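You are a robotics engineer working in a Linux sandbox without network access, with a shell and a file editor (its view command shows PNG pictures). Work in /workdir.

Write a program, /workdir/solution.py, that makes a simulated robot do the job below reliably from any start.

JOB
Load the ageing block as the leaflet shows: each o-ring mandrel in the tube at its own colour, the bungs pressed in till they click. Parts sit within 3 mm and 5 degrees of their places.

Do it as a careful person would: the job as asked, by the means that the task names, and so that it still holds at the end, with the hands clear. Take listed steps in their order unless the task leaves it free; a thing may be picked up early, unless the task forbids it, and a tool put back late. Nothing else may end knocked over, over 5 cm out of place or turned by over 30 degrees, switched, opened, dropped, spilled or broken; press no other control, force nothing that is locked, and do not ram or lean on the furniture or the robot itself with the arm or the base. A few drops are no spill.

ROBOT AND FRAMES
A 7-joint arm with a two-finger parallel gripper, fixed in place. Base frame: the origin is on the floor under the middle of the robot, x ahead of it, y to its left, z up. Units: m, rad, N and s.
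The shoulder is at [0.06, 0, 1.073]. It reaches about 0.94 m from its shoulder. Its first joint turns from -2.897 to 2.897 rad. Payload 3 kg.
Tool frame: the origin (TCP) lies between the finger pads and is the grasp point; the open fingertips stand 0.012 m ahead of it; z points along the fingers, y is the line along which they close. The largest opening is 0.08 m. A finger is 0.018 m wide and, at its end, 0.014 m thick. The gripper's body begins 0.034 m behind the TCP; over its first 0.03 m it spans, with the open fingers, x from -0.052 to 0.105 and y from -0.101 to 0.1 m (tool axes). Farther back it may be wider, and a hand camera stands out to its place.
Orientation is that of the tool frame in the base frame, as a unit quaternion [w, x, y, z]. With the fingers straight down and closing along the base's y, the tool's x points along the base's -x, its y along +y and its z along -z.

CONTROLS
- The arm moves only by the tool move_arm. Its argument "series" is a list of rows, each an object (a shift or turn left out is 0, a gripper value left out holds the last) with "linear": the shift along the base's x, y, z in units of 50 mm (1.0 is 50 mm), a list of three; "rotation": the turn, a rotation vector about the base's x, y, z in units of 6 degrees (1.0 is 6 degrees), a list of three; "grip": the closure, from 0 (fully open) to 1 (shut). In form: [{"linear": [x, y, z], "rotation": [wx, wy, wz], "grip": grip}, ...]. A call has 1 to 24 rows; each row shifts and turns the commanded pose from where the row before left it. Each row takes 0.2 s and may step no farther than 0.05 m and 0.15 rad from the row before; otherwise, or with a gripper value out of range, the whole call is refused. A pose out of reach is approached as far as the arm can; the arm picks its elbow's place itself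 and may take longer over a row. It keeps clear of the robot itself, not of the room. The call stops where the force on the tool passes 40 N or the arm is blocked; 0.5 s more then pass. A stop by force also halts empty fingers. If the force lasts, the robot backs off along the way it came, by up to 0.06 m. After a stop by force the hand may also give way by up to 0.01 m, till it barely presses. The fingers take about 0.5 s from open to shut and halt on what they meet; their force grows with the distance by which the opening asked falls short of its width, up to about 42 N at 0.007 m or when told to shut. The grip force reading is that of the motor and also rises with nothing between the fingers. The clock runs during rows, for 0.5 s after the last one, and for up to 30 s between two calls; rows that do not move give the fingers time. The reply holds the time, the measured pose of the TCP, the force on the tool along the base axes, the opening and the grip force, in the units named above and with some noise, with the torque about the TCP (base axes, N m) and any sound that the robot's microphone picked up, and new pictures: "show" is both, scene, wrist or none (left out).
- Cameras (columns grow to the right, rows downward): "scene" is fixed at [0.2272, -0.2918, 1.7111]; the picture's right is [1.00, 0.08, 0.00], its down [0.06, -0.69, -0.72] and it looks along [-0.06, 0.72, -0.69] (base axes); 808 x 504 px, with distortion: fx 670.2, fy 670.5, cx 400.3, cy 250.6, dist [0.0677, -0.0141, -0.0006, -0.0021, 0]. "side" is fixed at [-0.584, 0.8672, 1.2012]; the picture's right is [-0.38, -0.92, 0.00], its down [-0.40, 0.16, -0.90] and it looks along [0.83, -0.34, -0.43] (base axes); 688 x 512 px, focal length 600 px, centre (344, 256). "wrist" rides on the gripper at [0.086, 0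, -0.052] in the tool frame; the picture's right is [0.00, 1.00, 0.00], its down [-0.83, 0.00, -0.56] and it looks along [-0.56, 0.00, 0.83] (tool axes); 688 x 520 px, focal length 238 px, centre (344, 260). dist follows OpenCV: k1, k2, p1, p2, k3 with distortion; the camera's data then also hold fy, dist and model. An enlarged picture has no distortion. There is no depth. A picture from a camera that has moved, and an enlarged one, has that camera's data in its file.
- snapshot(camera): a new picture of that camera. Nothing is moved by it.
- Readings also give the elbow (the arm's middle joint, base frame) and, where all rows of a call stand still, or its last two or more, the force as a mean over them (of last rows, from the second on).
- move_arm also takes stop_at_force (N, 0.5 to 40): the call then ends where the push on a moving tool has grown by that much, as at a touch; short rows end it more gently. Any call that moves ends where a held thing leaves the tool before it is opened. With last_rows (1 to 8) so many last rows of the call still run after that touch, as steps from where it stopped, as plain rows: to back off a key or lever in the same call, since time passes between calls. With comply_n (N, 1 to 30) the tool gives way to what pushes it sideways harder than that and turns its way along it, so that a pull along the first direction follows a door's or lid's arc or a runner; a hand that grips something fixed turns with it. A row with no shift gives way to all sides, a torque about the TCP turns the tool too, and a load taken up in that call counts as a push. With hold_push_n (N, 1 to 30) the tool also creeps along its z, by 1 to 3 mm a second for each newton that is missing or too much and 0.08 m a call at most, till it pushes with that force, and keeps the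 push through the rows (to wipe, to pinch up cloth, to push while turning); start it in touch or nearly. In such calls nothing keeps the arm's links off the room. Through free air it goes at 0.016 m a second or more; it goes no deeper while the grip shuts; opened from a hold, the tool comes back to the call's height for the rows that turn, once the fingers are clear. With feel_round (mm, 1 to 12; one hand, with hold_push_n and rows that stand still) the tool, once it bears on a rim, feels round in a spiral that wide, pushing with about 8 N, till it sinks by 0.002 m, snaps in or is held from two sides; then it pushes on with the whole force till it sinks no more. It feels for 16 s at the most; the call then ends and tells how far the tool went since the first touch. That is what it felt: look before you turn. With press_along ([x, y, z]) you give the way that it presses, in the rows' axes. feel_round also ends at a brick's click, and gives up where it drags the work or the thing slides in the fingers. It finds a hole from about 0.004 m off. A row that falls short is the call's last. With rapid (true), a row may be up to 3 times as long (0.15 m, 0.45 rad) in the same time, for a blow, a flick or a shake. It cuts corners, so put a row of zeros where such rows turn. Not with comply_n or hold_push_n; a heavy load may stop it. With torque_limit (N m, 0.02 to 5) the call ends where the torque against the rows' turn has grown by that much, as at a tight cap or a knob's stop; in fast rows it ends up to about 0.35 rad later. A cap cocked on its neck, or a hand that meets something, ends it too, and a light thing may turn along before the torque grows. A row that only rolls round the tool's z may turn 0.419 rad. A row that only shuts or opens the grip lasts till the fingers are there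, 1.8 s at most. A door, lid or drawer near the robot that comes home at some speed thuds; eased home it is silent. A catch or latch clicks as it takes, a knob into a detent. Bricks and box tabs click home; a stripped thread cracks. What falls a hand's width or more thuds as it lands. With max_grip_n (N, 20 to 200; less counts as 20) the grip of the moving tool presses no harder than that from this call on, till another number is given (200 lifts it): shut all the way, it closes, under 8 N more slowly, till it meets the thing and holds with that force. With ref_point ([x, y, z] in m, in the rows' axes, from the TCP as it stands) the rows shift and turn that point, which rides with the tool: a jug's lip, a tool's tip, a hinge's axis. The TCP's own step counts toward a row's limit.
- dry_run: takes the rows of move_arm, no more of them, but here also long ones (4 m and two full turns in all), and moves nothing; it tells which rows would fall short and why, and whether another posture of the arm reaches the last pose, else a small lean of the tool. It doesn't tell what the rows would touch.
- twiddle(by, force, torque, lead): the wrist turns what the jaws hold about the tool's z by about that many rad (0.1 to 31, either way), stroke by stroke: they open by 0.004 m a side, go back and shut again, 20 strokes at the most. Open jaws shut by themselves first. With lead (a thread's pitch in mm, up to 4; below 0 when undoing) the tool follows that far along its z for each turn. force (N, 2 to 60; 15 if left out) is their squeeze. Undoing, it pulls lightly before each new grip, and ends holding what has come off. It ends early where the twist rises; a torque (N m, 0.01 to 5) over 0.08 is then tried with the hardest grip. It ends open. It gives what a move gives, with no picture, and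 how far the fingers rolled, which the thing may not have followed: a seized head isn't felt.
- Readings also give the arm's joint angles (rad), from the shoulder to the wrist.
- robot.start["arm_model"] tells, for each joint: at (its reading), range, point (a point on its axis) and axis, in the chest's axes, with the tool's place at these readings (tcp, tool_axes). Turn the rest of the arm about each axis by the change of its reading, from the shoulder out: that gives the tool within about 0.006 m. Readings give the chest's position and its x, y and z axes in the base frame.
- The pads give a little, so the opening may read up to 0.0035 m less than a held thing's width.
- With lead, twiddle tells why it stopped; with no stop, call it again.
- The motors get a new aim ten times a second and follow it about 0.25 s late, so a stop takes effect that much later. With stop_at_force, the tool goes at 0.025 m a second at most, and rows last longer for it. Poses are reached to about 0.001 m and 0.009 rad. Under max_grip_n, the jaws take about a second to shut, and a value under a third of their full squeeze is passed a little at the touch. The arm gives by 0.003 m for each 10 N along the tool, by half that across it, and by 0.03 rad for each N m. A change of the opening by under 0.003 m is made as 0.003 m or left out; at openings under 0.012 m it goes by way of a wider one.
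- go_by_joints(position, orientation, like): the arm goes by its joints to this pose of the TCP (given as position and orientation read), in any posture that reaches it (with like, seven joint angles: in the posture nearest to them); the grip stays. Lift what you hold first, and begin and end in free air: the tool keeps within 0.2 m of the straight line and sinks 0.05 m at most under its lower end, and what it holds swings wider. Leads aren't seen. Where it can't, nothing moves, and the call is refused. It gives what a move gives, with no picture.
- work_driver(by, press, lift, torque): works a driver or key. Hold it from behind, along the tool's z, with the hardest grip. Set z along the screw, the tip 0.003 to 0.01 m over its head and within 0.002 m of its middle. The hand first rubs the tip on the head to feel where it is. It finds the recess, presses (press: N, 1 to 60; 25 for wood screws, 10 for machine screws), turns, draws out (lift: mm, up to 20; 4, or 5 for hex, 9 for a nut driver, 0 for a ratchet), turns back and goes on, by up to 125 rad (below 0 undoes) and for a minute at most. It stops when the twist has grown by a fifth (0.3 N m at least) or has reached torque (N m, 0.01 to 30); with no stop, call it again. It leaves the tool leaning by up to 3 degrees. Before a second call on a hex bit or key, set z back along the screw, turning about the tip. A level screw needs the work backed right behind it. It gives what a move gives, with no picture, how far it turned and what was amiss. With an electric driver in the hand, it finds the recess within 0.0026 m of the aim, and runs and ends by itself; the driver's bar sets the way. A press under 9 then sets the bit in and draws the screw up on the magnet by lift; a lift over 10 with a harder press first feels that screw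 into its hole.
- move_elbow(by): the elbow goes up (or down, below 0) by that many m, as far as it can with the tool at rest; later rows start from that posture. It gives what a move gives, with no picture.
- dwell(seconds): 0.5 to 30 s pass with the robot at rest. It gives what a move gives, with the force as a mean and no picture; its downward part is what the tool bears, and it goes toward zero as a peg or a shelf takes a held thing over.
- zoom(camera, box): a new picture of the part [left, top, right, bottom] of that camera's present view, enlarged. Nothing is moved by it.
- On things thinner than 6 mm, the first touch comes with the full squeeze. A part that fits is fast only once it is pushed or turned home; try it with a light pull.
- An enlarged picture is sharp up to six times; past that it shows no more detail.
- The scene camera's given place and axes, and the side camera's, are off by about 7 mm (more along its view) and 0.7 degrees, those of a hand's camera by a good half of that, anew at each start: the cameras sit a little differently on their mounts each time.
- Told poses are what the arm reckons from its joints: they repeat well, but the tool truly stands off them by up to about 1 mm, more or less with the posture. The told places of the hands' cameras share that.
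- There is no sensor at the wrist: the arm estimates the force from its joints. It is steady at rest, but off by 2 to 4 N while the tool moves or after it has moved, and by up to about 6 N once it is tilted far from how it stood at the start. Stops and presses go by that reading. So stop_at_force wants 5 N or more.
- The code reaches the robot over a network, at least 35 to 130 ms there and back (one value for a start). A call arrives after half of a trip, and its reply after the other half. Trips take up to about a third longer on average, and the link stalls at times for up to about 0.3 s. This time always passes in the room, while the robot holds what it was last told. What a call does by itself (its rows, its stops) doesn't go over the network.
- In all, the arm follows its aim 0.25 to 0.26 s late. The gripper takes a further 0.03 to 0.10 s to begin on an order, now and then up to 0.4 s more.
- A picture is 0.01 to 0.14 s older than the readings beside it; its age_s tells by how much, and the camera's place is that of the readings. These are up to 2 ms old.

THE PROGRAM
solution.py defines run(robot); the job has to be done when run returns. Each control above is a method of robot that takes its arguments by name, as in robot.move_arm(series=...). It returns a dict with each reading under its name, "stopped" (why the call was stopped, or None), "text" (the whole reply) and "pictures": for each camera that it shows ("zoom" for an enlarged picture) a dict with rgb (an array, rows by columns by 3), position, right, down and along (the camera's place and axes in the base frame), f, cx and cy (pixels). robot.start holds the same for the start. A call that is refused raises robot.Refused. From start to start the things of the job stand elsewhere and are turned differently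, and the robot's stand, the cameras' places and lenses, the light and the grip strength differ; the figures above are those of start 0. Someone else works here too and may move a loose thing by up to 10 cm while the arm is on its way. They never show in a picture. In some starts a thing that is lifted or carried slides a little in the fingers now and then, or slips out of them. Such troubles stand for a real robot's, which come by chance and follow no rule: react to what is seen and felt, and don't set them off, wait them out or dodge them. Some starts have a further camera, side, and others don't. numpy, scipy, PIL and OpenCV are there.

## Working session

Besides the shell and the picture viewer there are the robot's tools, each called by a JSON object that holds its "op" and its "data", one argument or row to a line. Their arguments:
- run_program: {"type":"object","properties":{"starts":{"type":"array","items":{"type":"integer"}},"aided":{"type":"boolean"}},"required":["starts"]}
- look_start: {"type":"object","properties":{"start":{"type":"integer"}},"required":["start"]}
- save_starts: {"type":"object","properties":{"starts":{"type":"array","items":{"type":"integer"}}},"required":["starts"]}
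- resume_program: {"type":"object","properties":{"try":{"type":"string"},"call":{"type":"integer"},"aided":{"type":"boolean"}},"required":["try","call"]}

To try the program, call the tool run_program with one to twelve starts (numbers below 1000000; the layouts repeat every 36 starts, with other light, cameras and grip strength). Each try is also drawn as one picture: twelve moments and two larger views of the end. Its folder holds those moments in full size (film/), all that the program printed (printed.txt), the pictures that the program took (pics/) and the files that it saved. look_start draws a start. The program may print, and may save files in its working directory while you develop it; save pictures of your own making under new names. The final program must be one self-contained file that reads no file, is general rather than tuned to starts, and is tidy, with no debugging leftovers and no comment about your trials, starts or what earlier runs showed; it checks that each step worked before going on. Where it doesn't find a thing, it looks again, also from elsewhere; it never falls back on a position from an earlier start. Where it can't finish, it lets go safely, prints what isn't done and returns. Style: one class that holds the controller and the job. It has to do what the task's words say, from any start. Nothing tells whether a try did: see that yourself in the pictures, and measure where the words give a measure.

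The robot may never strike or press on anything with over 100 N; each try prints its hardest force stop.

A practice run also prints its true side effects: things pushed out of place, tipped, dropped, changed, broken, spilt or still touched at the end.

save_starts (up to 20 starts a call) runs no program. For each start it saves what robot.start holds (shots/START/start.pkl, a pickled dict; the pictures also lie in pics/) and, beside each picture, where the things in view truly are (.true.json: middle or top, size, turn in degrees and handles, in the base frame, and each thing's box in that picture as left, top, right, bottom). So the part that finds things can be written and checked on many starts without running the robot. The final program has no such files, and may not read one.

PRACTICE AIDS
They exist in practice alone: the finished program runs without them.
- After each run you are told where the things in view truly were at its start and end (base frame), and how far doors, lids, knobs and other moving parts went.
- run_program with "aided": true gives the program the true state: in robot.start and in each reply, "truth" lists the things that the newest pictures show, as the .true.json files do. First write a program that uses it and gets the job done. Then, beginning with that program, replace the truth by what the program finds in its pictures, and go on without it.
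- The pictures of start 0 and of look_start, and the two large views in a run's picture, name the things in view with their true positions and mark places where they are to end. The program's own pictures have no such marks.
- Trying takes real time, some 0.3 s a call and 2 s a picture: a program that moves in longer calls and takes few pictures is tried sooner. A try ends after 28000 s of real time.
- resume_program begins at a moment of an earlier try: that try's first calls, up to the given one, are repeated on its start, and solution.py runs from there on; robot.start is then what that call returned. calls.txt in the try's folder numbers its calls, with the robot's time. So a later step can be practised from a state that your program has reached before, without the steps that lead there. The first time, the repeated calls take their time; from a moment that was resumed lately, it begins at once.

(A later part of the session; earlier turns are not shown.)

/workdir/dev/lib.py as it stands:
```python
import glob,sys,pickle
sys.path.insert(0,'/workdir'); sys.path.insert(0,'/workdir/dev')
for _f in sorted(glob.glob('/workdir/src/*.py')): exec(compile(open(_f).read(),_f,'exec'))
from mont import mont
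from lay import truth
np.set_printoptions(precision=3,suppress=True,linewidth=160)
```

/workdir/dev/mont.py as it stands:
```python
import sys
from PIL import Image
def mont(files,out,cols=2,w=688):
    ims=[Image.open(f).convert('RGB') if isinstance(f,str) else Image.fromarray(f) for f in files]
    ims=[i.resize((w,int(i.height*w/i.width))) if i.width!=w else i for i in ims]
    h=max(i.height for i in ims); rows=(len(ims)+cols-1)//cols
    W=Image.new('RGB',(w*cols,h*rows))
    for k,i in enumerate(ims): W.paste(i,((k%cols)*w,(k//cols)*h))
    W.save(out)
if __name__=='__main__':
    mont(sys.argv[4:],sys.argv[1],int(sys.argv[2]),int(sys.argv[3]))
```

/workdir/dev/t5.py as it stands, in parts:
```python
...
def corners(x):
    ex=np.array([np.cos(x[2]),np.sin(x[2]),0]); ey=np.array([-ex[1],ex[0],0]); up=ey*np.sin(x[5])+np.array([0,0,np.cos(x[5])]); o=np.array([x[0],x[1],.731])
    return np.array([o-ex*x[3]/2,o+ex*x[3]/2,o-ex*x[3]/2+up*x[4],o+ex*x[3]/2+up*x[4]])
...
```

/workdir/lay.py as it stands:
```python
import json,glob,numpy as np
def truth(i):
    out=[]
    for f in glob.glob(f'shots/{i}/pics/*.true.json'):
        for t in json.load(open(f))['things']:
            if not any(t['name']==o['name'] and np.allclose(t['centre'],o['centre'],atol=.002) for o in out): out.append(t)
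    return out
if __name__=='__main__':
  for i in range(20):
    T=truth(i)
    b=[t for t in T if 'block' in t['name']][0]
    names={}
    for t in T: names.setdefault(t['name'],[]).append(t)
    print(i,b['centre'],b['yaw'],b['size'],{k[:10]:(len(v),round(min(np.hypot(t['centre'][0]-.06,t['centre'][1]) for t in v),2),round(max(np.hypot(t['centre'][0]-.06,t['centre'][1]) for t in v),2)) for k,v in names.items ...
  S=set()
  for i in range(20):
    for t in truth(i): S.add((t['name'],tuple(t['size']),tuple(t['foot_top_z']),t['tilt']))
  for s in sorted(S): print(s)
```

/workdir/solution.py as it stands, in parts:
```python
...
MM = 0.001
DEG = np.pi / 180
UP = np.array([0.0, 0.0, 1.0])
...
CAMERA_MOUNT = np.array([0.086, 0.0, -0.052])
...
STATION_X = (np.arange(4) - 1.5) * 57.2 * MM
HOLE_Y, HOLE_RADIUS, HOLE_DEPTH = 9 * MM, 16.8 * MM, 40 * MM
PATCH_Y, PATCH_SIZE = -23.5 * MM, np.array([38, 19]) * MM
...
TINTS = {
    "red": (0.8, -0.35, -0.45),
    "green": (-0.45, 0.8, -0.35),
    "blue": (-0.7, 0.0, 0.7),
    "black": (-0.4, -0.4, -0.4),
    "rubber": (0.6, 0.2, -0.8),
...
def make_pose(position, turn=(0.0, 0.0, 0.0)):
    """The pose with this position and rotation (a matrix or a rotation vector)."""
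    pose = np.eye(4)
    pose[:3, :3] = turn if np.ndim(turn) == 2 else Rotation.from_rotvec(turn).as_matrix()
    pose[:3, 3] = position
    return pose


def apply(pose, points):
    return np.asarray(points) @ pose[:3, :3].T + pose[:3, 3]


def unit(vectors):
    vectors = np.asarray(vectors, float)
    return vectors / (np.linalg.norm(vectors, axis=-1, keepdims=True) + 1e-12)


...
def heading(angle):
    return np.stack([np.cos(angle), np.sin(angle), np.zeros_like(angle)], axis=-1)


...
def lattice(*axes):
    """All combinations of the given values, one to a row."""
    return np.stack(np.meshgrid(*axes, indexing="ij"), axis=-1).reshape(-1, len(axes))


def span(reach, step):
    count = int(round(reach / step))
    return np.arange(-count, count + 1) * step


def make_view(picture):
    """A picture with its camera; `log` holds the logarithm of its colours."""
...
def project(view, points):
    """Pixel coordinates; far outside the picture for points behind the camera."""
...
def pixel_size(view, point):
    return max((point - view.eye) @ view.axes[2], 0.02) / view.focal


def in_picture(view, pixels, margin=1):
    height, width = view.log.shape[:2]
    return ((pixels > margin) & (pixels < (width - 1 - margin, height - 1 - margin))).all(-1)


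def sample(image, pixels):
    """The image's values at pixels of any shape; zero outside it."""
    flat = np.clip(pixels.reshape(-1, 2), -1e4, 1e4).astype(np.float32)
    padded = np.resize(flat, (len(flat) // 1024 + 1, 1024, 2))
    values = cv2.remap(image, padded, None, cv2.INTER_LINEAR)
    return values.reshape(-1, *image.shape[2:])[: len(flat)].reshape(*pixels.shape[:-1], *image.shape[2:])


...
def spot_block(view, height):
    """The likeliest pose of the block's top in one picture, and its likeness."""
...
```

{"op": "run_program", "data": {
  "starts": [37,2,3,4,5,6,7,11,12,13],
  "aided": true
}}

```text
start 37: the program ran to its end; ended at 75 s after 74 calls; force stops 0; side effects: none; picture: runs/008_start37/film.png
truly, at the start (base frame, m): ageing block middle [0.256, 0.603, 0.757], turned -40.0 degrees; ageing tube middle [-0.061, 0.652, 0.772], turned 7.0 degrees; ageing tube middle [0.047, 0.6, 0.772], turned 59.0 degrees; ageing tube middle [0.002, 0.779, 0.776], turned 61.0 degrees; ageing tube middle [0.094, 0.776, 0.772], turned 129.0 degrees; o-ring mandrel middle [0.41, 0.512, 0.762], turned 118.0 degrees; o-ring mandrel middle [0.179, 0.432, 0.762], turned -51.0 degrees; o-ring mandrel middle [0.451, 0.439, 0.762], turned -21.0 degrees; o-ring mandrel middle [0.292, 0.323, 0.762], turned 9.0 degrees; vent pipe middle [0.269, 0.415, 0.766], turned 44.0 degrees; vent pipe middle [0.301, 0.381, 0.766], turned 44.0 degrees; vent pipe middle [0.302, 0.446, 0.766], turned 44.0 degrees; vent pipe middle [0.334, 0.413, 0.766], turned 44.0 degrees; bored bung middle [0.174, 0.516, 0.742], turned 101.0 degrees; bored bung middle [0.128, 0.462, 0.742], turned 102.0 degrees; bored bung middle [0.242, 0.463, 0.742], turned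 -164.0 degrees
truly, at the end (base frame, m): ageing block middle [0.256, 0.603, 0.757], turned -40.0 degrees; ageing tube middle [-0.061, 0.652, 0.772], turned 7.0 degrees; ageing tube middle [0.047, 0.6, 0.772], turned 59.0 degrees; ageing tube middle [0.002, 0.779, 0.776], turned 61.0 degrees; ageing tube middle [0.094, 0.776, 0.772], turned 129.0 degrees; o-ring mandrel middle [0.41, 0.512, 0.762], turned 118.0 degrees; o-ring mandrel middle [0.179, 0.432, 0.762], turned -51.0 degrees; o-ring mandrel middle [0.451, 0.439, 0.762], turned -21.0 degrees; o-ring mandrel middle [0.292, 0.323, 0.762], turned 9.0 degrees; vent pipe middle [0.269, 0.415, 0.766], turned 44.0 degrees; vent pipe middle [0.301, 0.381, 0.766], turned 44.0 degrees; vent pipe middle [0.302, 0.446, 0.766], turned 44.0 degrees; vent pipe middle [0.334, 0.413, 0.766], turned 44.0 degrees; bored bung middle [0.174, 0.516, 0.742], turned 101.0 degrees; bored bung middle [0.128, 0.462, 0.742], turned 102.0 degrees; bored bung middle [0.242, 0.463, 0.742], turned -164.0 degrees

start 2: the program ran to its end; ended at 71 s after 74 calls; force stops 0; side effects: none; picture: runs/008_start2/film.png
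truly, at the start (base frame, m): ageing block middle [0.452, 0.632, 0.757], turned -48.0 degrees; ageing tube middle [0.22, 0.646, 0.772], turned -65.0 degrees; ageing tube middle [0.182, 0.717, 0.772], turned -175.0 degrees; ageing tube middle [0.137, 0.667, 0.772], turned 31.0 degrees; ageing tube middle [0.309, 0.807, 0.776], turned 34.0 degrees; o-ring mandrel middle [0.593, 0.532, 0.762], turned 133.0 degrees; o-ring mandrel middle [0.419, 0.342, 0.762], turned -15.0 degrees; o-ring mandrel middle [0.548, 0.396, 0.762], turned 102.0 degrees; o-ring mandrel middle [0.47, 0.416, 0.762], turned 92.0 degrees; vent pipe middle [0.385, 0.489, 0.766], turned 24.0 degrees; vent pipe middle [0.404, 0.447, 0.766], turned 24.0 degrees; vent pipe middle [0.427, 0.507, 0.766], turned 24.0 degrees; vent pipe middle [0.446, 0.465, 0.766], turned 24.0 degrees; bored bung middle [0.363, 0.568, 0.742], turned -100.0 degrees; bored bung middle [0.322, 0.645, 0.742], turned 21.0 degrees; bored bung middle [0.335, 0.512, 0.742], turned -38.0 degrees
truly, at the end (base frame, m): ageing block middle [0.452, 0.632, 0.757], turned -48.0 degrees; ageing tube middle [0.22, 0.646, 0.772], turned -65.0 degrees; ageing tube middle [0.182, 0.717, 0.772], turned -175.0 degrees; ageing tube middle [0.137, 0.667, 0.772], turned 31.0 degrees; ageing tube middle [0.309, 0.807, 0.776], turned 34.0 degrees; o-ring mandrel middle [0.593, 0.532, 0.762], turned 133.0 degrees; o-ring mandrel middle [0.419, 0.342, 0.762], turned -15.0 degrees; o-ring mandrel middle [0.548, 0.396, 0.762], turned 102.0 degrees; o-ring mandrel middle [0.47, 0.416, 0.762], turned 92.0 degrees; vent pipe middle [0.385, 0.489, 0.766], turned 24.0 degrees; vent pipe middle [0.404, 0.447, 0.766], turned 24.0 degrees; vent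 pipe middle [0.427, 0.507, 0.766], turned 24.0 degrees; vent pipe middle [0.446, 0.465, 0.766], turned 24.0 degrees; bored bung middle [0.363, 0.568, 0.742], turned -100.0 degrees; bored bung middle [0.322, 0.645, 0.742], turned 21.0 degrees; bored bung middle [0.335, 0.512, 0.742], turned -38.0 degrees

start 3: the program ran to its end; ended at 75 s after 74 calls; force stops 0; side effects: none; picture: runs/008_start3/film.png
truly, at the start (base frame, m): ageing block middle [0.635, 0.273, 0.757], turned -42.0 degrees; ageing tube middle [0.491, 0.429, 0.772], turned -129.0 degrees; ageing tube middle [0.429, 0.437, 0.772], turned 116.0 degrees; ageing tube middle [0.421, 0.526, 0.772], turned 91.0 degrees; ageing tube middle [0.622, 0.461, 0.776], turned 4.0 degrees; o-ring mandrel middle [0.635, 0.092, 0.762], turned -174.0 degrees; o-ring mandrel middle [0.583, -0.059, 0.762], turned -2.0 degrees; o-ring mandrel middle [0.672, 0.042, 0.762], turned -160.0 degrees; o-ring mandrel middle [0.495, -0.033, 0.762], turned 11.0 degrees; vent pipe middle [0.509, 0.108, 0.766], turned -2.0 degrees; vent pipe middle [0.508, 0.062, 0.766], turned -2.0 degrees; vent pipe middle [0.555, 0.106, 0.766], turned -2.0 degrees; vent pipe middle [0.554, 0.06, 0.766], turned -2.0 degrees; bored bung middle [0.416, 0.305, 0.742], turned 2.0 degrees; bored bung middle [0.47, 0.337, 0.742], turned 9.0 degrees; bored bung middle [0.456, 0.242, 0.742], turned -175.0 degrees
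truly, at the end (base frame, m): ageing block middle [0.635, 0.273, 0.757], turned -42.0 degrees; ageing tube middle [0.491, 0.429, 0.772], turned -129.0 degrees; ageing tube middle [0.429, 0.437, 0.772], turned 116.0 degrees; ageing tube middle [0.421, 0.526, 0.772], turned 91.0 degrees; ageing tube middle [0.622, 0.461, 0.776], turned 4.0 degrees; o-ring mandrel middle [0.635, 0.092, 0.762], turned -174.0 degrees; o-ring mandrel middle [0.583, -0.059, 0.762], turned -2.0 degrees; o-ring mandrel middle [0.672, 0.042, 0.762], turned -160.0 degrees; o-ring mandrel middle [0.495, -0.033, 0.762], turned 11.0 degrees; vent pipe middle [0.509, 0.108, 0.766], turned -2.0 degrees; vent pipe middle [0.508, 0.062, 0.766], turned -2.0 degrees; vent pipe middle [0.555, 0.106, 0.766], turned -2.0 degrees; vent pipe middle [0.554, 0.06, 0.766], turned -2.0 degrees; bored bung middle [0.416, 0.305, 0.742], turned 2.0 degrees; bored bung middle [0.47, 0.337, 0.742], turned 9.0 degrees; bored bung middle [0.456, 0.242, 0.742], turned -175.0 degrees

start 4: the program ran to its end; ended at 71 s after 74 calls; force stops 0; side effects: none; picture: runs/008_start4/film.png
truly, at the start (base frame, m): ageing block middle [0.249, -0.575, 0.757], turned 0.0 degrees; ageing tube middle [0.531, -0.332, 0.772], turned -25.0 degrees; ageing tube middle [0.319, -0.465, 0.772], turned -39.0 degrees; ageing tube middle [0.606, -0.483, 0.772], turned -20.0 degrees; ageing tube middle [0.411, -0.478, 0.776], turned -103.0 degrees; o-ring mandrel middle [-0.058, -0.575, 0.762], turned -33.0 degrees; o-ring mandrel middle [0.053, -0.493, 0.762], turned 78.0 degrees; o-ring mandrel middle [-0.012, -0.447, 0.762], turned -63.0 degrees; o-ring mandrel middle [-0.073, -0.434, 0.762],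 turned -100.0 degrees; vent pipe middle [0.183, -0.447, 0.766], turned -80.0 degrees; vent pipe middle [0.137, -0.455, 0.766], turned -80.0 degrees; vent pipe middle [0.191, -0.492, 0.766], turned -80.0 degrees; vent pipe middle [0.146, -0.5, 0.766], turned -80.0 degrees; bored bung middle [0.342, -0.358, 0.742], turned -41.0 degrees; bored bung middle [0.258, -0.369, 0.742], turned -123.0 degrees; bored bung middle [0.067, -0.312, 0.742], turned 62.0 degrees
truly, at the end (base frame, m): ageing block middle [0.249, -0.575, 0.757], turned 0.0 degrees; ageing tube middle [0.531, -0.332, 0.772], turned -25.0 degrees; ageing tube middle [0.319, -0.465, 0.772], turned -39.0 degrees; ageing tube middle [0.606, -0.483, 0.772], turned -20.0 degrees; ageing tube middle [0.411, -0.478, 0.776], turned -103.0 degrees; o-ring mandrel middle [-0.058, -0.575, 0.762], turned -33.0 degrees; o-ring mandrel middle [0.053, -0.493, 0.762], turned 78.0 degrees; o-ring mandrel middle [-0.012, -0.447, 0.762], turned -63.0 degrees; o-ring mandrel middle [-0.073, -0.434, 0.762], turned -100.0 degrees; vent pipe middle [0.183, -0.447, 0.766], turned -80.0 degrees; vent pipe middle [0.137, -0.455, 0.766], turned -80.0 degrees; vent pipe middle [0.191, -0.492, 0.766], turned -80.0 degrees; vent pipe middle [0.146, -0.5, 0.766], turned -80.0 degrees; bored bung middle [0.342, -0.358, 0.742], turned -41.0 degrees; bored bung middle [0.258, -0.369, 0.742], turned -123.0 degrees; bored bung middle [0.067, -0.312, 0.742], turned 62.0 degrees

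start 5: the program ran to its end; ended at 73 s after 74 calls; force stops 0; side effects: none; picture: runs/008_start5/film.png
truly, at the start (base frame, m): ageing block middle [0.338, 0.579, 0.757], turned -43.0 degrees; ageing tube middle [-0.056, 0.808, 0.772], turned -103.0 degrees; ageing tube middle [0.085, 0.761, 0.776], turned 51.0 degrees; ageing tube middle [0.076, 0.851, 0.776], turned 51.0 degrees; ageing tube middle [0.215, 0.731, 0.772], turned -74.0 degrees; o-ring mandrel middle [0.349, 0.392, 0.762], turned -27.0 degrees; o-ring mandrel middle [0.213, 0.422, 0.762], turned 16.0 degrees; o-ring mandrel middle [0.486, 0.352, 0.762], turned 41.0 degrees; o-ring mandrel middle [0.289, 0.34, 0.762], turned 65.0 degrees; vent pipe middle [0.444, 0.472, 0.766], turned 36.0 degrees; vent pipe middle [0.471, 0.435, 0.766], turned 36.0 degrees; vent pipe middle [0.482, 0.499, 0.766], turned 36.0 degrees; vent pipe middle [0.508, 0.461, 0.766], turned 36.0 degrees; bored bung middle [0.057, 0.5, 0.742], turned -121.0 degrees; bored bung middle [0.151, 0.602, 0.742], turned -62.0 degrees; bored bung middle [0.107, 0.441, 0.742], turned -6.0 degrees
truly, at the end (base frame, m): ageing block middle [0.338, 0.579, 0.757], turned -43.0 degrees; ageing tube middle [-0.056, 0.808, 0.772], turned -103.0 degrees; ageing tube middle [0.085, 0.761, 0.776], turned 51.0 degrees; ageing tube middle [0.076, 0.851, 0.776], turned 51.0 degrees; ageing tube middle [0.215, 0.731, 0.772], turned -74.0 degrees; o-ring mandrel middle [0.349, 0.392, 0.762], turned -27.0 degrees; o-ring mandrel middle [0.213, 0.422, 0.762], turned 16.0 degrees; o-ring mandrel middle [0.486, 0.352, 0.762], turned 41.0 degrees; o-ring mandrel middle [0.289, 0.34, 0.762], turned 65.0 degrees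; vent pipe middle [0.444, 0.472, 0.766], turned 36.0 degrees; vent pipe middle [0.471, 0.435, 0.766], turned 36.0 degrees; vent pipe middle [0.482, 0.499, 0.766], turned 36.0 degrees; vent pipe middle [0.508, 0.461, 0.766], turned 36.0 degrees; bored bung middle [0.057, 0.5, 0.742], turned -121.0 degrees; bored bung middle [0.151, 0.602, 0.742], turned -62.0 degrees; bored bung middle [0.107, 0.441, 0.742], turned -6.0 degrees

start 6: the program ran to its end; ended at 77 s after 74 calls; force stops 0; side effects: none; picture: runs/008_start6/film.png
truly, at the start (base frame, m): ageing block middle [0.581, 0.424, 0.757], turned 148.0 degrees; ageing tube middle [0.264, 0.487, 0.772], turned -85.0 degrees; ageing tube middle [0.215, 0.43, 0.772], turned 13.0 degrees; ageing tube middle [0.285, 0.711, 0.772], turned 167.0 degrees; ageing tube middle [0.373, 0.648, 0.776], turned 63.0 degrees; o-ring mandrel middle [0.696, 0.248, 0.762], turned 74.0 degrees; o-ring mandrel middle [0.65, 0.207, 0.762], turned 106.0 degrees; o-ring mandrel middle [0.646, 0.104, 0.762], turned 54.0 degrees; o-ring mandrel middle [0.631, 0.012, 0.762], turned -101.0 degrees; vent pipe middle [0.51, 0.19, 0.766], turned 61.0 degrees; vent pipe middle [0.55, 0.167, 0.766], turned 61.0 degrees; vent pipe middle [0.533, 0.23, 0.766], turned 61.0 degrees; vent pipe middle [0.573, 0.207, 0.766], turned 61.0 degrees; bored bung middle [0.318, 0.382, 0.742], turned -28.0 degrees; bored bung middle [0.436, 0.54, 0.742], turned -175.0 degrees; bored bung middle [0.427, 0.351, 0.742], turned -144.0 degrees
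truly, at the end (base frame, m): ageing block middle [0.581, 0.424, 0.757], turned 148.0 degrees; ageing tube middle [0.264, 0.487, 0.772], turned -85.0 degrees; ageing tube middle [0.215, 0.43, 0.772], turned 13.0 degrees; ageing tube middle [0.285, 0.711, 0.772], turned 167.0 degrees; ageing tube middle [0.373, 0.648, 0.776], turned 63.0 degrees; o-ring mandrel middle [0.696, 0.248, 0.762], turned 74.0 degrees; o-ring mandrel middle [0.65, 0.207, 0.762], turned 106.0 degrees; o-ring mandrel middle [0.646, 0.104, 0.762], turned 54.0 degrees; o-ring mandrel middle [0.631, 0.012, 0.762], turned -101.0 degrees; vent pipe middle [0.51, 0.19, 0.766], turned 61.0 degrees; vent pipe middle [0.55, 0.167, 0.766], turned 61.0 degrees; vent pipe middle [0.533, 0.23, 0.766], turned 61.0 degrees; vent pipe middle [0.573, 0.207, 0.766], turned 61.0 degrees; bored bung middle [0.318, 0.382, 0.742], turned -28.0 degrees; bored bung middle [0.436, 0.54, 0.742], turned -175.0 degrees; bored bung middle [0.427, 0.351, 0.742], turned -144.0 degrees

start 7: the program ran to its end; ended at 81 s after 74 calls; force stops 0; side effects: none; picture: runs/008_start7/film.png
truly, at the start (base frame, m): ageing block middle [0.22, 0.656, 0.757], turned -35.0 degrees; ageing tube middle [-0.111, 0.676, 0.776], turned 57.0 degrees; ageing tube middle [0.083, 0.636, 0.772], turned -141.0 degrees; ageing tube middle [0.013, 0.8, 0.772], turned -176.0 degrees; ageing tube middle [0.082, 0.76, 0.772], turned 91.0 degrees; o-ring mandrel middle [0.338, 0.523, 0.762], turned 89.0 degrees; o-ring mandrel middle [0.261, 0.346, 0.762], turned -27.0 degrees; o-ring mandrel middle [0.344, 0.36, 0.762], turned 130.0 degrees; o-ring mandrel middle [0.244, 0.284, 0.762], turned -74.0 degrees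; vent pipe middle [0.374, 0.46, 0.766], turned 26.0 degrees; vent pipe middle [0.395, 0.418, 0.766], turned 26.0 degrees; vent pipe middle [0.416, 0.48, 0.766], turned 26.0 degrees; vent pipe middle [0.436, 0.439, 0.766], turned 26.0 degrees; bored bung middle [0.045, 0.557, 0.742], turned 81.0 degrees; bored bung middle [0.12, 0.527, 0.742], turned -110.0 degrees; bored bung middle [0.24, 0.484, 0.742], turned 175.0 degrees
truly, at the end (base frame, m): ageing block middle [0.22, 0.656, 0.757], turned -35.0 degrees; ageing tube middle [-0.111, 0.676, 0.776], turned 57.0 degrees; ageing tube middle [0.083, 0.636, 0.772], turned -141.0 degrees; ageing tube middle [0.013, 0.8, 0.772], turned -176.0 degrees; ageing tube middle [0.082, 0.76, 0.772], turned 91.0 degrees; o-ring mandrel middle [0.338, 0.523, 0.762], turned 89.0 degrees; o-ring mandrel middle [0.261, 0.346, 0.762], turned -27.0 degrees; o-ring mandrel middle [0.344, 0.36, 0.762], turned 130.0 degrees; o-ring mandrel middle [0.244, 0.284, 0.762], turned -74.0 degrees; vent pipe middle [0.374, 0.46, 0.766], turned 26.0 degrees; vent pipe middle [0.395, 0.418, 0.766], turned 26.0 degrees; vent pipe middle [0.416, 0.48, 0.766], turned 26.0 degrees; vent pipe middle [0.436, 0.439, 0.766], turned 26.0 degrees; bored bung middle [0.045, 0.557, 0.742], turned 81.0 degrees; bored bung middle [0.12, 0.527, 0.742], turned -110.0 degrees; bored bung middle [0.24, 0.484, 0.742], turned 175.0 degrees

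start 11: the program ran to its end; ended at 72 s after 74 calls; force stops 0; side effects: none; picture: runs/008_start11/film.png
truly, at the start (base frame, m): ageing block middle [0.731, 0.227, 0.757], turned -85.0 degrees; ageing tube middle [0.611, 0.597, 0.772], turned -107.0 degrees; ageing tube middle [0.476, 0.49, 0.772], turned 15.0 degrees; ageing tube middle [0.746, 0.548, 0.772], turned 100.0 degrees; ageing tube middle [0.535, 0.345, 0.772], turned 122.0 degrees; o-ring mandrel middle [0.75, 0.043, 0.762], turned 166.0 degrees; o-ring mandrel middle [0.559, -0.029, 0.762], turned -69.0 degrees; o-ring mandrel middle [0.654, -0.069, 0.762], turned 23.0 degrees; o-ring mandrel middle [0.487, -0.068, 0.762], turned 75.0 degrees; vent pipe middle [0.572, 0.073, 0.766], turned 0.0 degrees; vent pipe middle [0.572, 0.027, 0.766], turned 0.0 degrees; vent pipe middle [0.618, 0.073, 0.766], turned 0.0 degrees; vent pipe middle [0.618, 0.027, 0.766], turned 0.0 degrees; bored bung middle [0.527, 0.28, 0.742], turned -130.0 degrees; bored bung middle [0.589, 0.193, 0.742], turned -75.0 degrees; bored bung middle [0.498, 0.162, 0.742], turned -66.0 degrees
truly, at the end (base frame, m): ageing block middle [0.731, 0.227, 0.757], turned -85.0 degrees; ageing tube middle [0.611, 0.597, 0.772], turned -107.0 degrees; ageing tube middle [0.476, 0.49, 0.772], turned 15.0 degrees; ageing tube middle [0.746, 0.548, 0.772], turned 100.0 degrees; ageing tube middle [0.535, 0.345, 0.772], turned 122.0 degrees; o-ring mandrel middle [0.75, 0.043, 0.762], turned 166.0 degrees; o-ring mandrel middle [0.559, -0.029, 0.762], turned -69.0 degrees; o-ring mandrel middle [0.654, -0.069, 0.762], turned 23.0 degrees; o-ring mandrel middle [0.487, -0.068, 0.762], turned 75.0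 degrees; vent pipe middle [0.572, 0.073, 0.766], turned 0.0 degrees; vent pipe middle [0.572, 0.027, 0.766], turned 0.0 degrees; vent pipe middle [0.618, 0.073, 0.766], turned 0.0 degrees; vent pipe middle [0.618, 0.027, 0.766], turned 0.0 degrees; bored bung middle [0.527, 0.28, 0.742], turned -130.0 degrees; bored bung middle [0.589, 0.193, 0.742], turned -75.0 degrees; bored bung middle [0.498, 0.162, 0.742], turned -66.0 degrees

start 12: the program ran to its end; ended at 78 s after 74 calls; force stops 0; side effects: none; picture: runs/008_start12/film.png
truly, at the start (base frame, m): ageing block middle [0.31, 0.566, 0.757], turned -22.0 degrees; ageing tube middle [-0.06, 0.671, 0.772], turned 123.0 degrees; ageing tube middle [0.008, 0.528, 0.772], turned 161.0 degrees; ageing tube middle [0.19, 0.689, 0.772], turned 27.0 degrees; ageing tube middle [0.149, 0.653, 0.772], turned -109.0 degrees; o-ring mandrel middle [0.426, 0.273, 0.762], turned -80.0 degrees; o-ring mandrel middle [0.266, 0.291, 0.762], turned 50.0 degrees; o-ring mandrel middle [0.511, 0.418, 0.762], turned -37.0 degrees; o-ring mandrel middle [0.354, 0.233, 0.762], turned 114.0 degrees; vent pipe middle [0.357, 0.378, 0.766], turned 35.0 degrees; vent pipe middle [0.384, 0.34, 0.766], turned 35.0 degrees; vent pipe middle [0.395, 0.404, 0.766], turned 35.0 degrees; vent pipe middle [0.421, 0.367, 0.766], turned 35.0 degrees; bored bung middle [0.095, 0.46, 0.742], turned 39.0 degrees; bored bung middle [0.172, 0.491, 0.742], turned -173.0 degrees; bored bung middle [0.267, 0.435, 0.742], turned 168.0 degrees
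truly, at the end (base frame, m): ageing block middle [0.31, 0.566, 0.757], turned -22.0 degrees; ageing tube middle [-0.06, 0.671, 0.772], turned 123.0 degrees; ageing tube middle [0.008, 0.528, 0.772], turned 161.0 degrees; ageing tube middle [0.19, 0.689, 0.772], turned 27.0 degrees; ageing tube middle [0.149, 0.653, 0.772], turned -109.0 degrees; o-ring mandrel middle [0.426, 0.273, 0.762], turned -80.0 degrees; o-ring mandrel middle [0.266, 0.291, 0.762], turned 50.0 degrees; o-ring mandrel middle [0.511, 0.418, 0.762], turned -37.0 degrees; o-ring mandrel middle [0.354, 0.233, 0.762], turned 114.0 degrees; vent pipe middle [0.357, 0.378, 0.766], turned 35.0 degrees; vent pipe middle [0.384, 0.34, 0.766], turned 35.0 degrees; vent pipe middle [0.395, 0.404, 0.766], turned 35.0 degrees; vent pipe middle [0.421, 0.367, 0.766], turned 35.0 degrees; bored bung middle [0.095, 0.46, 0.742], turned 39.0 degrees; bored bung middle [0.172, 0.491, 0.742], turned -173.0 degrees; bored bung middle [0.267, 0.435, 0.742], turned 168.0 degrees

start 13: the program ran to its end; ended at 76 s after 74 calls; force stops 0; side effects: none; picture: runs/008_start13/film.png
truly, at the start (base frame, m): ageing block middle [0.566, -0.311, 0.757], turned -146.0 degrees; ageing tube middle [0.727, 0.073, 0.772], turned 63.0 degrees; ageing tube middle [0.576, 0.034, 0.772], turned -74.0 degrees; ageing tube middle [0.617, 0.075, 0.772], turned 61.0 degrees; ageing tube middle [0.596, -0.112, 0.772], turned 47.0 degrees; o-ring mandrel middle [0.417, -0.507, 0.762], turned 115.0 degrees; o-ring mandrel middle [0.281, -0.291, 0.762], turned -38.0 degrees; o-ring mandrel middle [0.263, -0.373, 0.762], turned 33.0 degrees; o-ring mandrel middle [0.302, -0.439, 0.762], turned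 156.0 degrees; vent pipe middle [0.366, -0.236, 0.766], turned -47.0 degrees; vent pipe middle [0.333, -0.268, 0.766], turned -47.0 degrees; vent pipe middle [0.398, -0.27, 0.766], turned -47.0 degrees; vent pipe middle [0.364, -0.301, 0.766], turned -47.0 degrees; bored bung middle [0.474, -0.097, 0.742], turned 109.0 degrees; bored bung middle [0.539, -0.174, 0.742], turned 8.0 degrees; bored bung middle [0.412, -0.172, 0.742], turned -175.0 degrees
truly, at the end (base frame, m): ageing block middle [0.566, -0.311, 0.757], turned -146.0 degrees; ageing tube middle [0.727, 0.073, 0.772], turned 63.0 degrees; ageing tube middle [0.576, 0.034, 0.772], turned -74.0 degrees; ageing tube middle [0.617, 0.075, 0.772], turned 61.0 degrees; ageing tube middle [0.596, -0.112, 0.772], turned 47.0 degrees; o-ring mandrel middle [0.417, -0.507, 0.762], turned 115.0 degrees; o-ring mandrel middle [0.281, -0.291, 0.762], turned -38.0 degrees; o-ring mandrel middle [0.263, -0.373, 0.762], turned 33.0 degrees; o-ring mandrel middle [0.302, -0.439, 0.762], turned 156.0 degrees; vent pipe middle [0.366, -0.236, 0.766], turned -47.0 degrees; vent pipe middle [0.333, -0.268, 0.766], turned -47.0 degrees; vent pipe middle [0.398, -0.27, 0.766], turned -47.0 degrees; vent pipe middle [0.364, -0.301, 0.766], turned -47.0 degrees; bored bung middle [0.474, -0.097, 0.742], turned 109.0 degrees; bored bung middle [0.539, -0.174, 0.742], turned 8.0 degrees; bored bung middle [0.412, -0.172, 0.742], turned -175.0 degrees
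```

```bash
cd /workdir
cat > src/40_edges.py <<'E'
def make_edges(points, along, outward, tint, weight):
    """Edge samples: place, direction, the side to which the tint fades (no tint: any contrast)."""
    count = len(points)
    return Record(points=np.asarray(points, float), along=np.broadcast_to(along, (count, 3)),
                  outward=np.broadcast_to(outward, (count, 3)), tint=np.broadcast_to(tint, (count, 3)),
                  weight=np.broadcast_to(weight, (count,)))


def join_edges(groups):
    return Record(**{key: np.concatenate([vars(group)[key] for group in groups]) for key in vars(groups[0])})


def some_edges(edges, keep):
    return Record(**{key: value[keep] for key, value in vars(edges).items()})


def block_edges(holes=range(4)):
    """The borders of the patches and of the given holes."""
    dark = unit(TINTS["black"])
    steps = np.linspace(-0.42, 0.42, 9)[:, None]
    radial = heading(np.arange(24) * 15 * DEG)
    groups = []
    for index, x in enumerate(STATION_X):
        for outward in heading(np.arange(4) * 90 * DEG):
            along = np.cross(UP, outward)
            points = (outward / 2 + steps * along) * [*PATCH_SIZE, 0] + [x, PATCH_Y, 0]
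            groups.append(make_edges(points, along, outward, dark, 1.0))
        if index in holes:
            groups.append(make_edges(radial * HOLE_RADIUS + [x, HOLE_Y, 0], np.cross(UP, radial), radial, dark, 0.5))
    return join_edges(groups)


def edge_normals(view, edges, pose):
    """Where the edges lie in the picture, and their outward normals there."""
    pixels = project(view, apply(pose, edges.points))
    along = unit(project(view, apply(pose, edges.points + 1e-4 * edges.along)) - pixels)
    normals = along[:, ::-1] * [1, -1]
    outward = project(view, apply(pose, edges.points + 1e-4 * edges.outward)) - pixels
    return pixels, normals * np.where((outward * normals).sum(-1, keepdims=True) < 0, -1, 1)


def contrast(view, blur, pixels, normals, tint):
    """The colour step across and along the expected edges, at a blur given in pixels."""
    blur = round(max(blur, 0.8) * 4) / 4
    if blur not in view.slopes:
        smooth = cv2.GaussianBlur(view.log, (0, 0), blur)
        gain = np.hypot(blur, 1.0) * 2.5 / 8
        view.slopes[blur] = [cv2.Sobel(smooth, -1, *order, scale=gain) for order in ((1, 0), (0, 1))]
    right, down = (sample(slope, pixels) for slope in view.slopes[blur])
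    nx, ny = normals[..., :1].astype(np.float32), normals[..., 1:].astype(np.float32)
    tinted = tint.any(-1)
    steps = []
    for step in (-right * nx - down * ny, right * ny - down * nx):
        steps.append(np.where(tinted, np.einsum("...c,...c", step, tint.astype(np.float32)),
                              0.4 * np.sqrt(np.einsum("...c,...c", step, step))))
    return np.maximum(steps[0], 0), steps[1]


def edge_support(view, edges, poses, blur):
    """For each of some nearby poses, the share of the edges that the picture bears out."""
    middle = poses[len(poses) // 2]
    _, normals = edge_normals(view, edges, middle)
    blur = blur / pixel_size(view, apply(middle, edges.points.mean(0)))
    shares = []
    for chunk in np.array_split(poses, len(poses) // 500 + 1):
        pixels = project(view, edges.points @ chunk[:, :3, :3].transpose(0, 2, 1) + chunk[:, None, :3, 3])
        across, along = contrast(view, blur, pixels, normals, edges.tint)
        shares.append(across**2 / (across**2 + 4 * along**2 + 0.04**2) @ edges.weight)
    return np.concatenate(shares) / edges.weight.sum()


def find_edges(view, edges, pose, reach):
    """The nearest strong edge within reach of each sample: pixels, normals and trust."""
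    pixels, normals = edge_normals(view, edges, pose)
    size = pixel_size(view, apply(pose, edges.points.mean(0)))
    reach = max(reach / size, 1.5)
    steps = np.arange(-np.ceil(reach) - 1, np.ceil(reach) + 2)
    line = pixels[:, None] + steps[:, None] * normals[:, None]
    across, along = contrast(view, 0.2 * MM / size, line, normals[:, None], edges.tint[:, None])
    before, here, after = across[:, :-2], across[:, 1:-1], across[:, 2:]
    trust = (here >= before) * (here > after) * here**2 / (here**2 + 4 * along[:, 1:-1] ** 2 + 0.05**2)
    best = (np.sqrt(here) * trust * np.exp(-((steps[1:-1] / reach) ** 2))).argmax(1)
    before, here, after, trust = (values[np.arange(len(best)), best] for values in (before, here, after, trust))
    offset = steps[1:-1][best] + np.clip(0.5 * (after - before) / (2 * here - before - after + 1e-9), -0.5, 0.5)
    trust = trust * edges.weight * in_picture(view, pixels, reach + 2)
    return pixels + offset[:, None] * normals, normals, trust


def shifted(pose, pivot, twists):
    """The pose moved by each twist: a shift, and a turn about the pivot."""
    moves = np.tile(np.eye(4), (len(twists), 1, 1))
    moves[:, :3, :3] = Rotation.from_rotvec(twists[:, 3:]).as_matrix()
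    moves[:, :3, 3] = twists[:, :3] + pivot - moves[:, :3, :3] @ pivot
    return moves @ pose


def snap_to_edges(view, edges, pose, pivot, freedoms, reach):
    """Refines a pose; each row of `freedoms` is a twist of about the size that may be needed."""
    start, amounts = pose, np.zeros(len(freedoms))
    size = pixel_size(view, pivot)
    for reach in np.geomspace(reach, 0.4 * MM, 4):
        found, normals, trust = find_edges(view, edges, pose, reach)
        scale = max(0.3 * reach, 0.4 * size)
        for _ in range(3):
            trials = shifted(start, pivot, (amounts + np.eye(len(amounts) + 1, len(amounts), -1) * 1e-3) @ freedoms)
            gaps = np.array([((project(view, apply(trial, edges.points)) - found) * normals).sum(1) for trial in trials])
            gaps *= size
            slopes = (gaps[1:] - gaps[0]) * 1e3
            weighted = slopes * trust / (1 + (gaps[0] / scale) ** 2) ** 2 / (0.7 * MM) ** 2
            amounts = amounts - np.linalg.solve(weighted @ slopes.T + np.eye(len(amounts)), weighted @ gaps[0] + amounts)
        pose = shifted(start, pivot, amounts[None] @ freedoms)[0]
    return pose


def shift_along(direction, amount):
    return np.r_[np.asarray(direction) * amount, 0.0, 0.0, 0.0]


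def turn_about(axis, amount):
    return np.r_[0.0, 0.0, 0.0, np.asarray(axis) * amount]


def fit_pose(view, edges_at, pose, sweep, freedoms, step=1 * MM):
    """Searches the twists in `sweep` round a pose and refines the best: (pose, edge support)."""
    edges = edges_at(pose)
    if len(edges.points) < 20:
        return pose, 0.0
    pivot = apply(pose, edges.points.mean(0))
    poses = shifted(pose, pivot, sweep)
    sparse = some_edges(edges, slice(None, None, len(edges.points) // 200 + 1))
    support = edge_support(view, sparse, poses, 0.5 * step)
    ends = edges.points[[edges.points[:, 2].argmin(), edges.points[:, 2].argmax()]]
    places = (ends @ poses[:, :3, :3].transpose(0, 2, 1) + poses[:, None, :3, 3])
    pixels = project(view, places)
    best = (pose, 0.0)
    for _ in range(3):
        index = support.argmax()
        if support[index] <= 0:
            break
        edges = edges_at(poses[index])
        if len(edges.points) >= 20:
            pivot = apply(poses[index], edges.points.mean(0))
            fitted = snap_to_edges(view, edges, poses[index], pivot, freedoms, 1.2 * step)
            best = max(best, (fitted, edge_support(view, edges, fitted[None], 0.25 * MM)[0]), key=lambda pair: pair[1])
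        support[np.abs(pixels - pixels[index]).max((1, 2)) * pixel_size(view, pivot) < 1.5 * step] = 0
    return best


LEVEL_FREEDOMS = np.array([shift_along([1, 0, 0], 3 * MM), shift_along([0, 1, 0], 3 * MM)])


def level_sweep(reach, step=1 * MM):
    return lattice(span(reach, step), span(reach, step), *[[0.0]] * 4)


def fit_block(view, pose, reach, holes=range(4), loose=False):
    """The block's pose from a picture; `loose` also frees its height, for an uncalibrated camera."""
    edges = block_edges(holes)
    edges = some_edges(edges, in_picture(view, project(view, apply(pose, edges.points)), 4)
                       & ~hidden_by_hand(view, apply(pose, edges.points)))
    step = max(reach / 8, 1 * MM)
    sweep = lattice(span(reach, step), span(reach, step), [0], [0], [0], span(reach * 4, step * 8))
    freedoms = [*LEVEL_FREEDOMS, turn_about(UP, 2 * DEG)] + [shift_along(UP, 5 * MM)] * loose
    return fit_pose(view, lambda _: edges, pose, sweep, np.array(freedoms), step * (1 + loose))


def calibrate(views, poses):
    """The camera's mount correction and the block's pose, from views of the block and its pose in each."""
    edges = block_edges()
    first = make_pose(np.median([pose[:3, 3] for pose in poses], axis=0), poses[0][:3, :3])
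    prior = np.array([4 * MM] * 3 + [0.7 * DEG] * 3 + [20 * MM] * 3 + [3 * DEG])

    def unpack(values):
        values = values * prior
        return values[:6], make_pose(values[6:9] + first[:3, 3], UP * values[9]) @ make_pose([0, 0, 0], first[:3, :3])

    def gaps(values):
        mount, block = unpack(values)
        result = []
        for view, (found, normals, trust) in zip(views, sightings):
            aim_view(view, mount)
            gap = ((project(view, apply(block, edges.points)) - found) * normals).sum(1)
            result.append(gap * np.sqrt(trust) * pixel_size(view, block[:3, 3]) / (0.5 * MM))
        return np.concatenate(result + [values])

    values = np.zeros(len(prior))
    for reach in (1.5 * MM, 1 * MM, 0.6 * MM):
        sightings = []
        for view, pose in zip(views, poses):
            found, normals, trust = find_edges(view, edges, pose, reach)
            sightings.append((found, normals, trust * ~hidden_by_hand(view, apply(pose, edges.points))))
        values = least_squares(gaps, values, loss="soft_l1", f_scale=0.5).x
        mount, block = unpack(values)
        poses = [block] * len(views)
        for view in views:
            aim_view(view, mount)
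    return mount, block


E
cat > src/35_hand.py <<'E'
def hand_boxes(opening):
    """The hand as boxes in the tool frame: their low and high corners. The fingers come last."""
    gap = opening / 2 / MM
    boxes = np.array([
        [(-22, -102, -75), (22, 102, -34)],
        [(-33, -102, -122), (33, 102, -75)],
        [(-53, -18, -88), (-22, 18, -41)],
        [(71, -16, -88), (111, 16, -46)],
        [(22, -8, -102), (75, 8, -68)],
        [(-80, -85, -260), (80, 85, -104)],
        [(-11, gap, -34), (11, gap + 27, -14)],
        [(-11, -gap - 27, -34), (11, -gap, -14)],
        [(-10, gap, -14), (10, gap + 19, -5)],
        [(-10, -gap - 19, -14), (10, -gap, -5)],
        [(-9, gap, -5), (9, gap + 14, 12)],
        [(-9, -gap - 14, -5), (9, -gap, 12)],
    ]) * MM
    return boxes[:, 0], boxes[:, 1]


def hand_view(picture, tool, opening, mount):
    """A view of the hand camera, placed by the tool's pose and the calibrated mount."""
    view = make_view(picture)
    view.tool, view.opening, view.told_axes = tool, opening, view.axes
    aim_view(view, mount)
    return view


def aim_view(view, mount):
    view.eye = apply(view.tool, CAMERA_MOUNT + mount[:3])
    view.axes = Rotation.from_rotvec(mount[3:]).as_matrix() @ view.told_axes


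def behind_boxes(eye, points, low, high):
    """Which points have one of the boxes between them and the eye."""
    rays = (points - eye)[..., None, :]
    rays = np.where(np.abs(rays) < 1e-9, 1e-9, rays)
    first, second = (low - eye) / rays, (high - eye) / rays
    enter, leave = np.minimum(first, second).max(-1), np.maximum(first, second).min(-1)
    return ((enter < leave) & (enter > 0) & (enter < 1)).any(-1)


def hidden_by_hand(view, points):
    if view.tool is None:
        return np.zeros(points.shape[:-1], bool)
    low, high = (corners[[0, 6, 7, 8, 9, 10, 11]] for corners in hand_boxes(view.opening))
    to_tool = np.linalg.inv(view.tool)
    return behind_boxes(apply(to_tool, view.eye), apply(to_tool, points), low - 1 * MM, high + 1 * MM)


E
cat >> dev/lib.py <<'E'
def lview(l,mount=np.zeros(6),opening=.08):
    return hand_view(l[3],make_pose(l[1],l[2]),opening,mount)
def rgb_of(view): return np.clip(np.exp(view.log)-12+.5,0,255).astype(np.uint8)
def draw(img,view,pts,col=(255,0,255),r=1):
    for u in project(view,np.asarray(pts).reshape(-1,3)):
        if np.abs(u).max()<5000: cv2.circle(img,(int(round(u[0]*16)),int(round(u[1]*16))),int(r*16),col,-1,cv2.LINE_AA,4)
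    return img
SETS=[37,2,3,4,5,6,7,11,12,13]
def load(s): return pickle.load(open(f'/workdir/runs/008_start{s}/log.pkl','rb'))
E
cat > dev/t7.py <<'E'
exec(open('/workdir/dev/lib.py').read())
import time
cal={}
for s in SETS:
    L=load(s); T=L[-1][1]; t0=time.time()
    b=[t for t in T if 'block' in t['name']][0]
    _,B=spot_block(lview([l for l in L if l[0]=='calw'][0]),.785)
    V=[lview(l) for l in L if l[0]=='cal']
    F=[fit_block(v,B,.016,loose=True) for v in V]
    m,B=calibrate(V,[f[0] for f in F])
    G=[fit_block(v,B,.002) for v in V]
    print(s,np.array([f[1] for f in F]).round(2),(m*1e3).round(1),'B',((B[:3,3]-b['centre']-[0,0,.028])*1e3).round(1),'spread',(np.array([g[0][:2,3]-B[:2,3] for g in G]).std(0)*1e3).round(2),round(min(g[1] for g in G),2),round(time.time()-t0,1))
    cal[s]=(m,B)
pickle.dump(cal,open('dev/cal.pkl','wb'))
E
python3 dev/t7.py
```

```text
37 [0.99 0.97 0.98 0.99 0.99] [ 2.1 -3.2  0.1  2.9  0.8  0.9] B [-1.   0.  -1.3] spread [0.08 0.13] 0.98 0.6
2 [0.98 0.98 0.95 0.98 0.98] [-1.  -1.6  6.5  2.2  1.1 -6. ] B [ 0.6 -0.1  0.8] spread [0.1  0.02] 0.95 0.6
3 [0.98 0.99 0.98 0.99 0.99] [ 1.5 -5.1 -4.6 -0.8 -7.   8. ] B [-0.2  0.6  0.9] spread [0.06 0.09] 0.98 0.6
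4 [0.99 0.99 0.98 0.99 0.98] [  4.8  -1.1  -6.4  -3.7 -11.8  -3.4] B [0.5 0.  0.2] spread [0.09 0.02] 0.98 0.6
5 [0.99 0.97 0.96 0.98 0.99] [  2.3  -4.4  -0.8   1.5   3.8 -10.6] B [-1.1 -0.5 -0.1] spread [0.06 0.11] 0.96 0.6
6 [0.99 0.99 0.97 0.98 0.99] [ 2.2 -0.1  2.5 -3.2  0.5 -1.4] B [-1.1  1.4  0.1] spread [0.06 0.11] 0.97 0.6
7 [0.99 0.99 0.98 0.98 0.99] [ 3.2  2.8 -6.8 -0.   0.6  4.3] B [-0.1 -0.2  0.3] spread [0.1  0.06] 0.98 0.7
11 [0.99 0.98 0.95 0.98 0.99] [2.7 2.1 0.2 3.4 2.1 5.3] B [1.4 0.4 0.6] spread [0.12 0.12] 0.95 0.6
12 [0.98 0.92 0.98 0.98 0.99] [-3.2 -0.5 -4.   6.1 -4.1  4.1] B [-0.2  0.3 -0.3] spread [0.1  0.08] 0.98 0.7
13 [0.99 0.99 0.97 0.98 0.99] [ 8.9  2.9 -6.9  5.6  2.6  2.2] B [0.9 0.3 0.4] spread [0.08 0.08] 0.97 0.6
```

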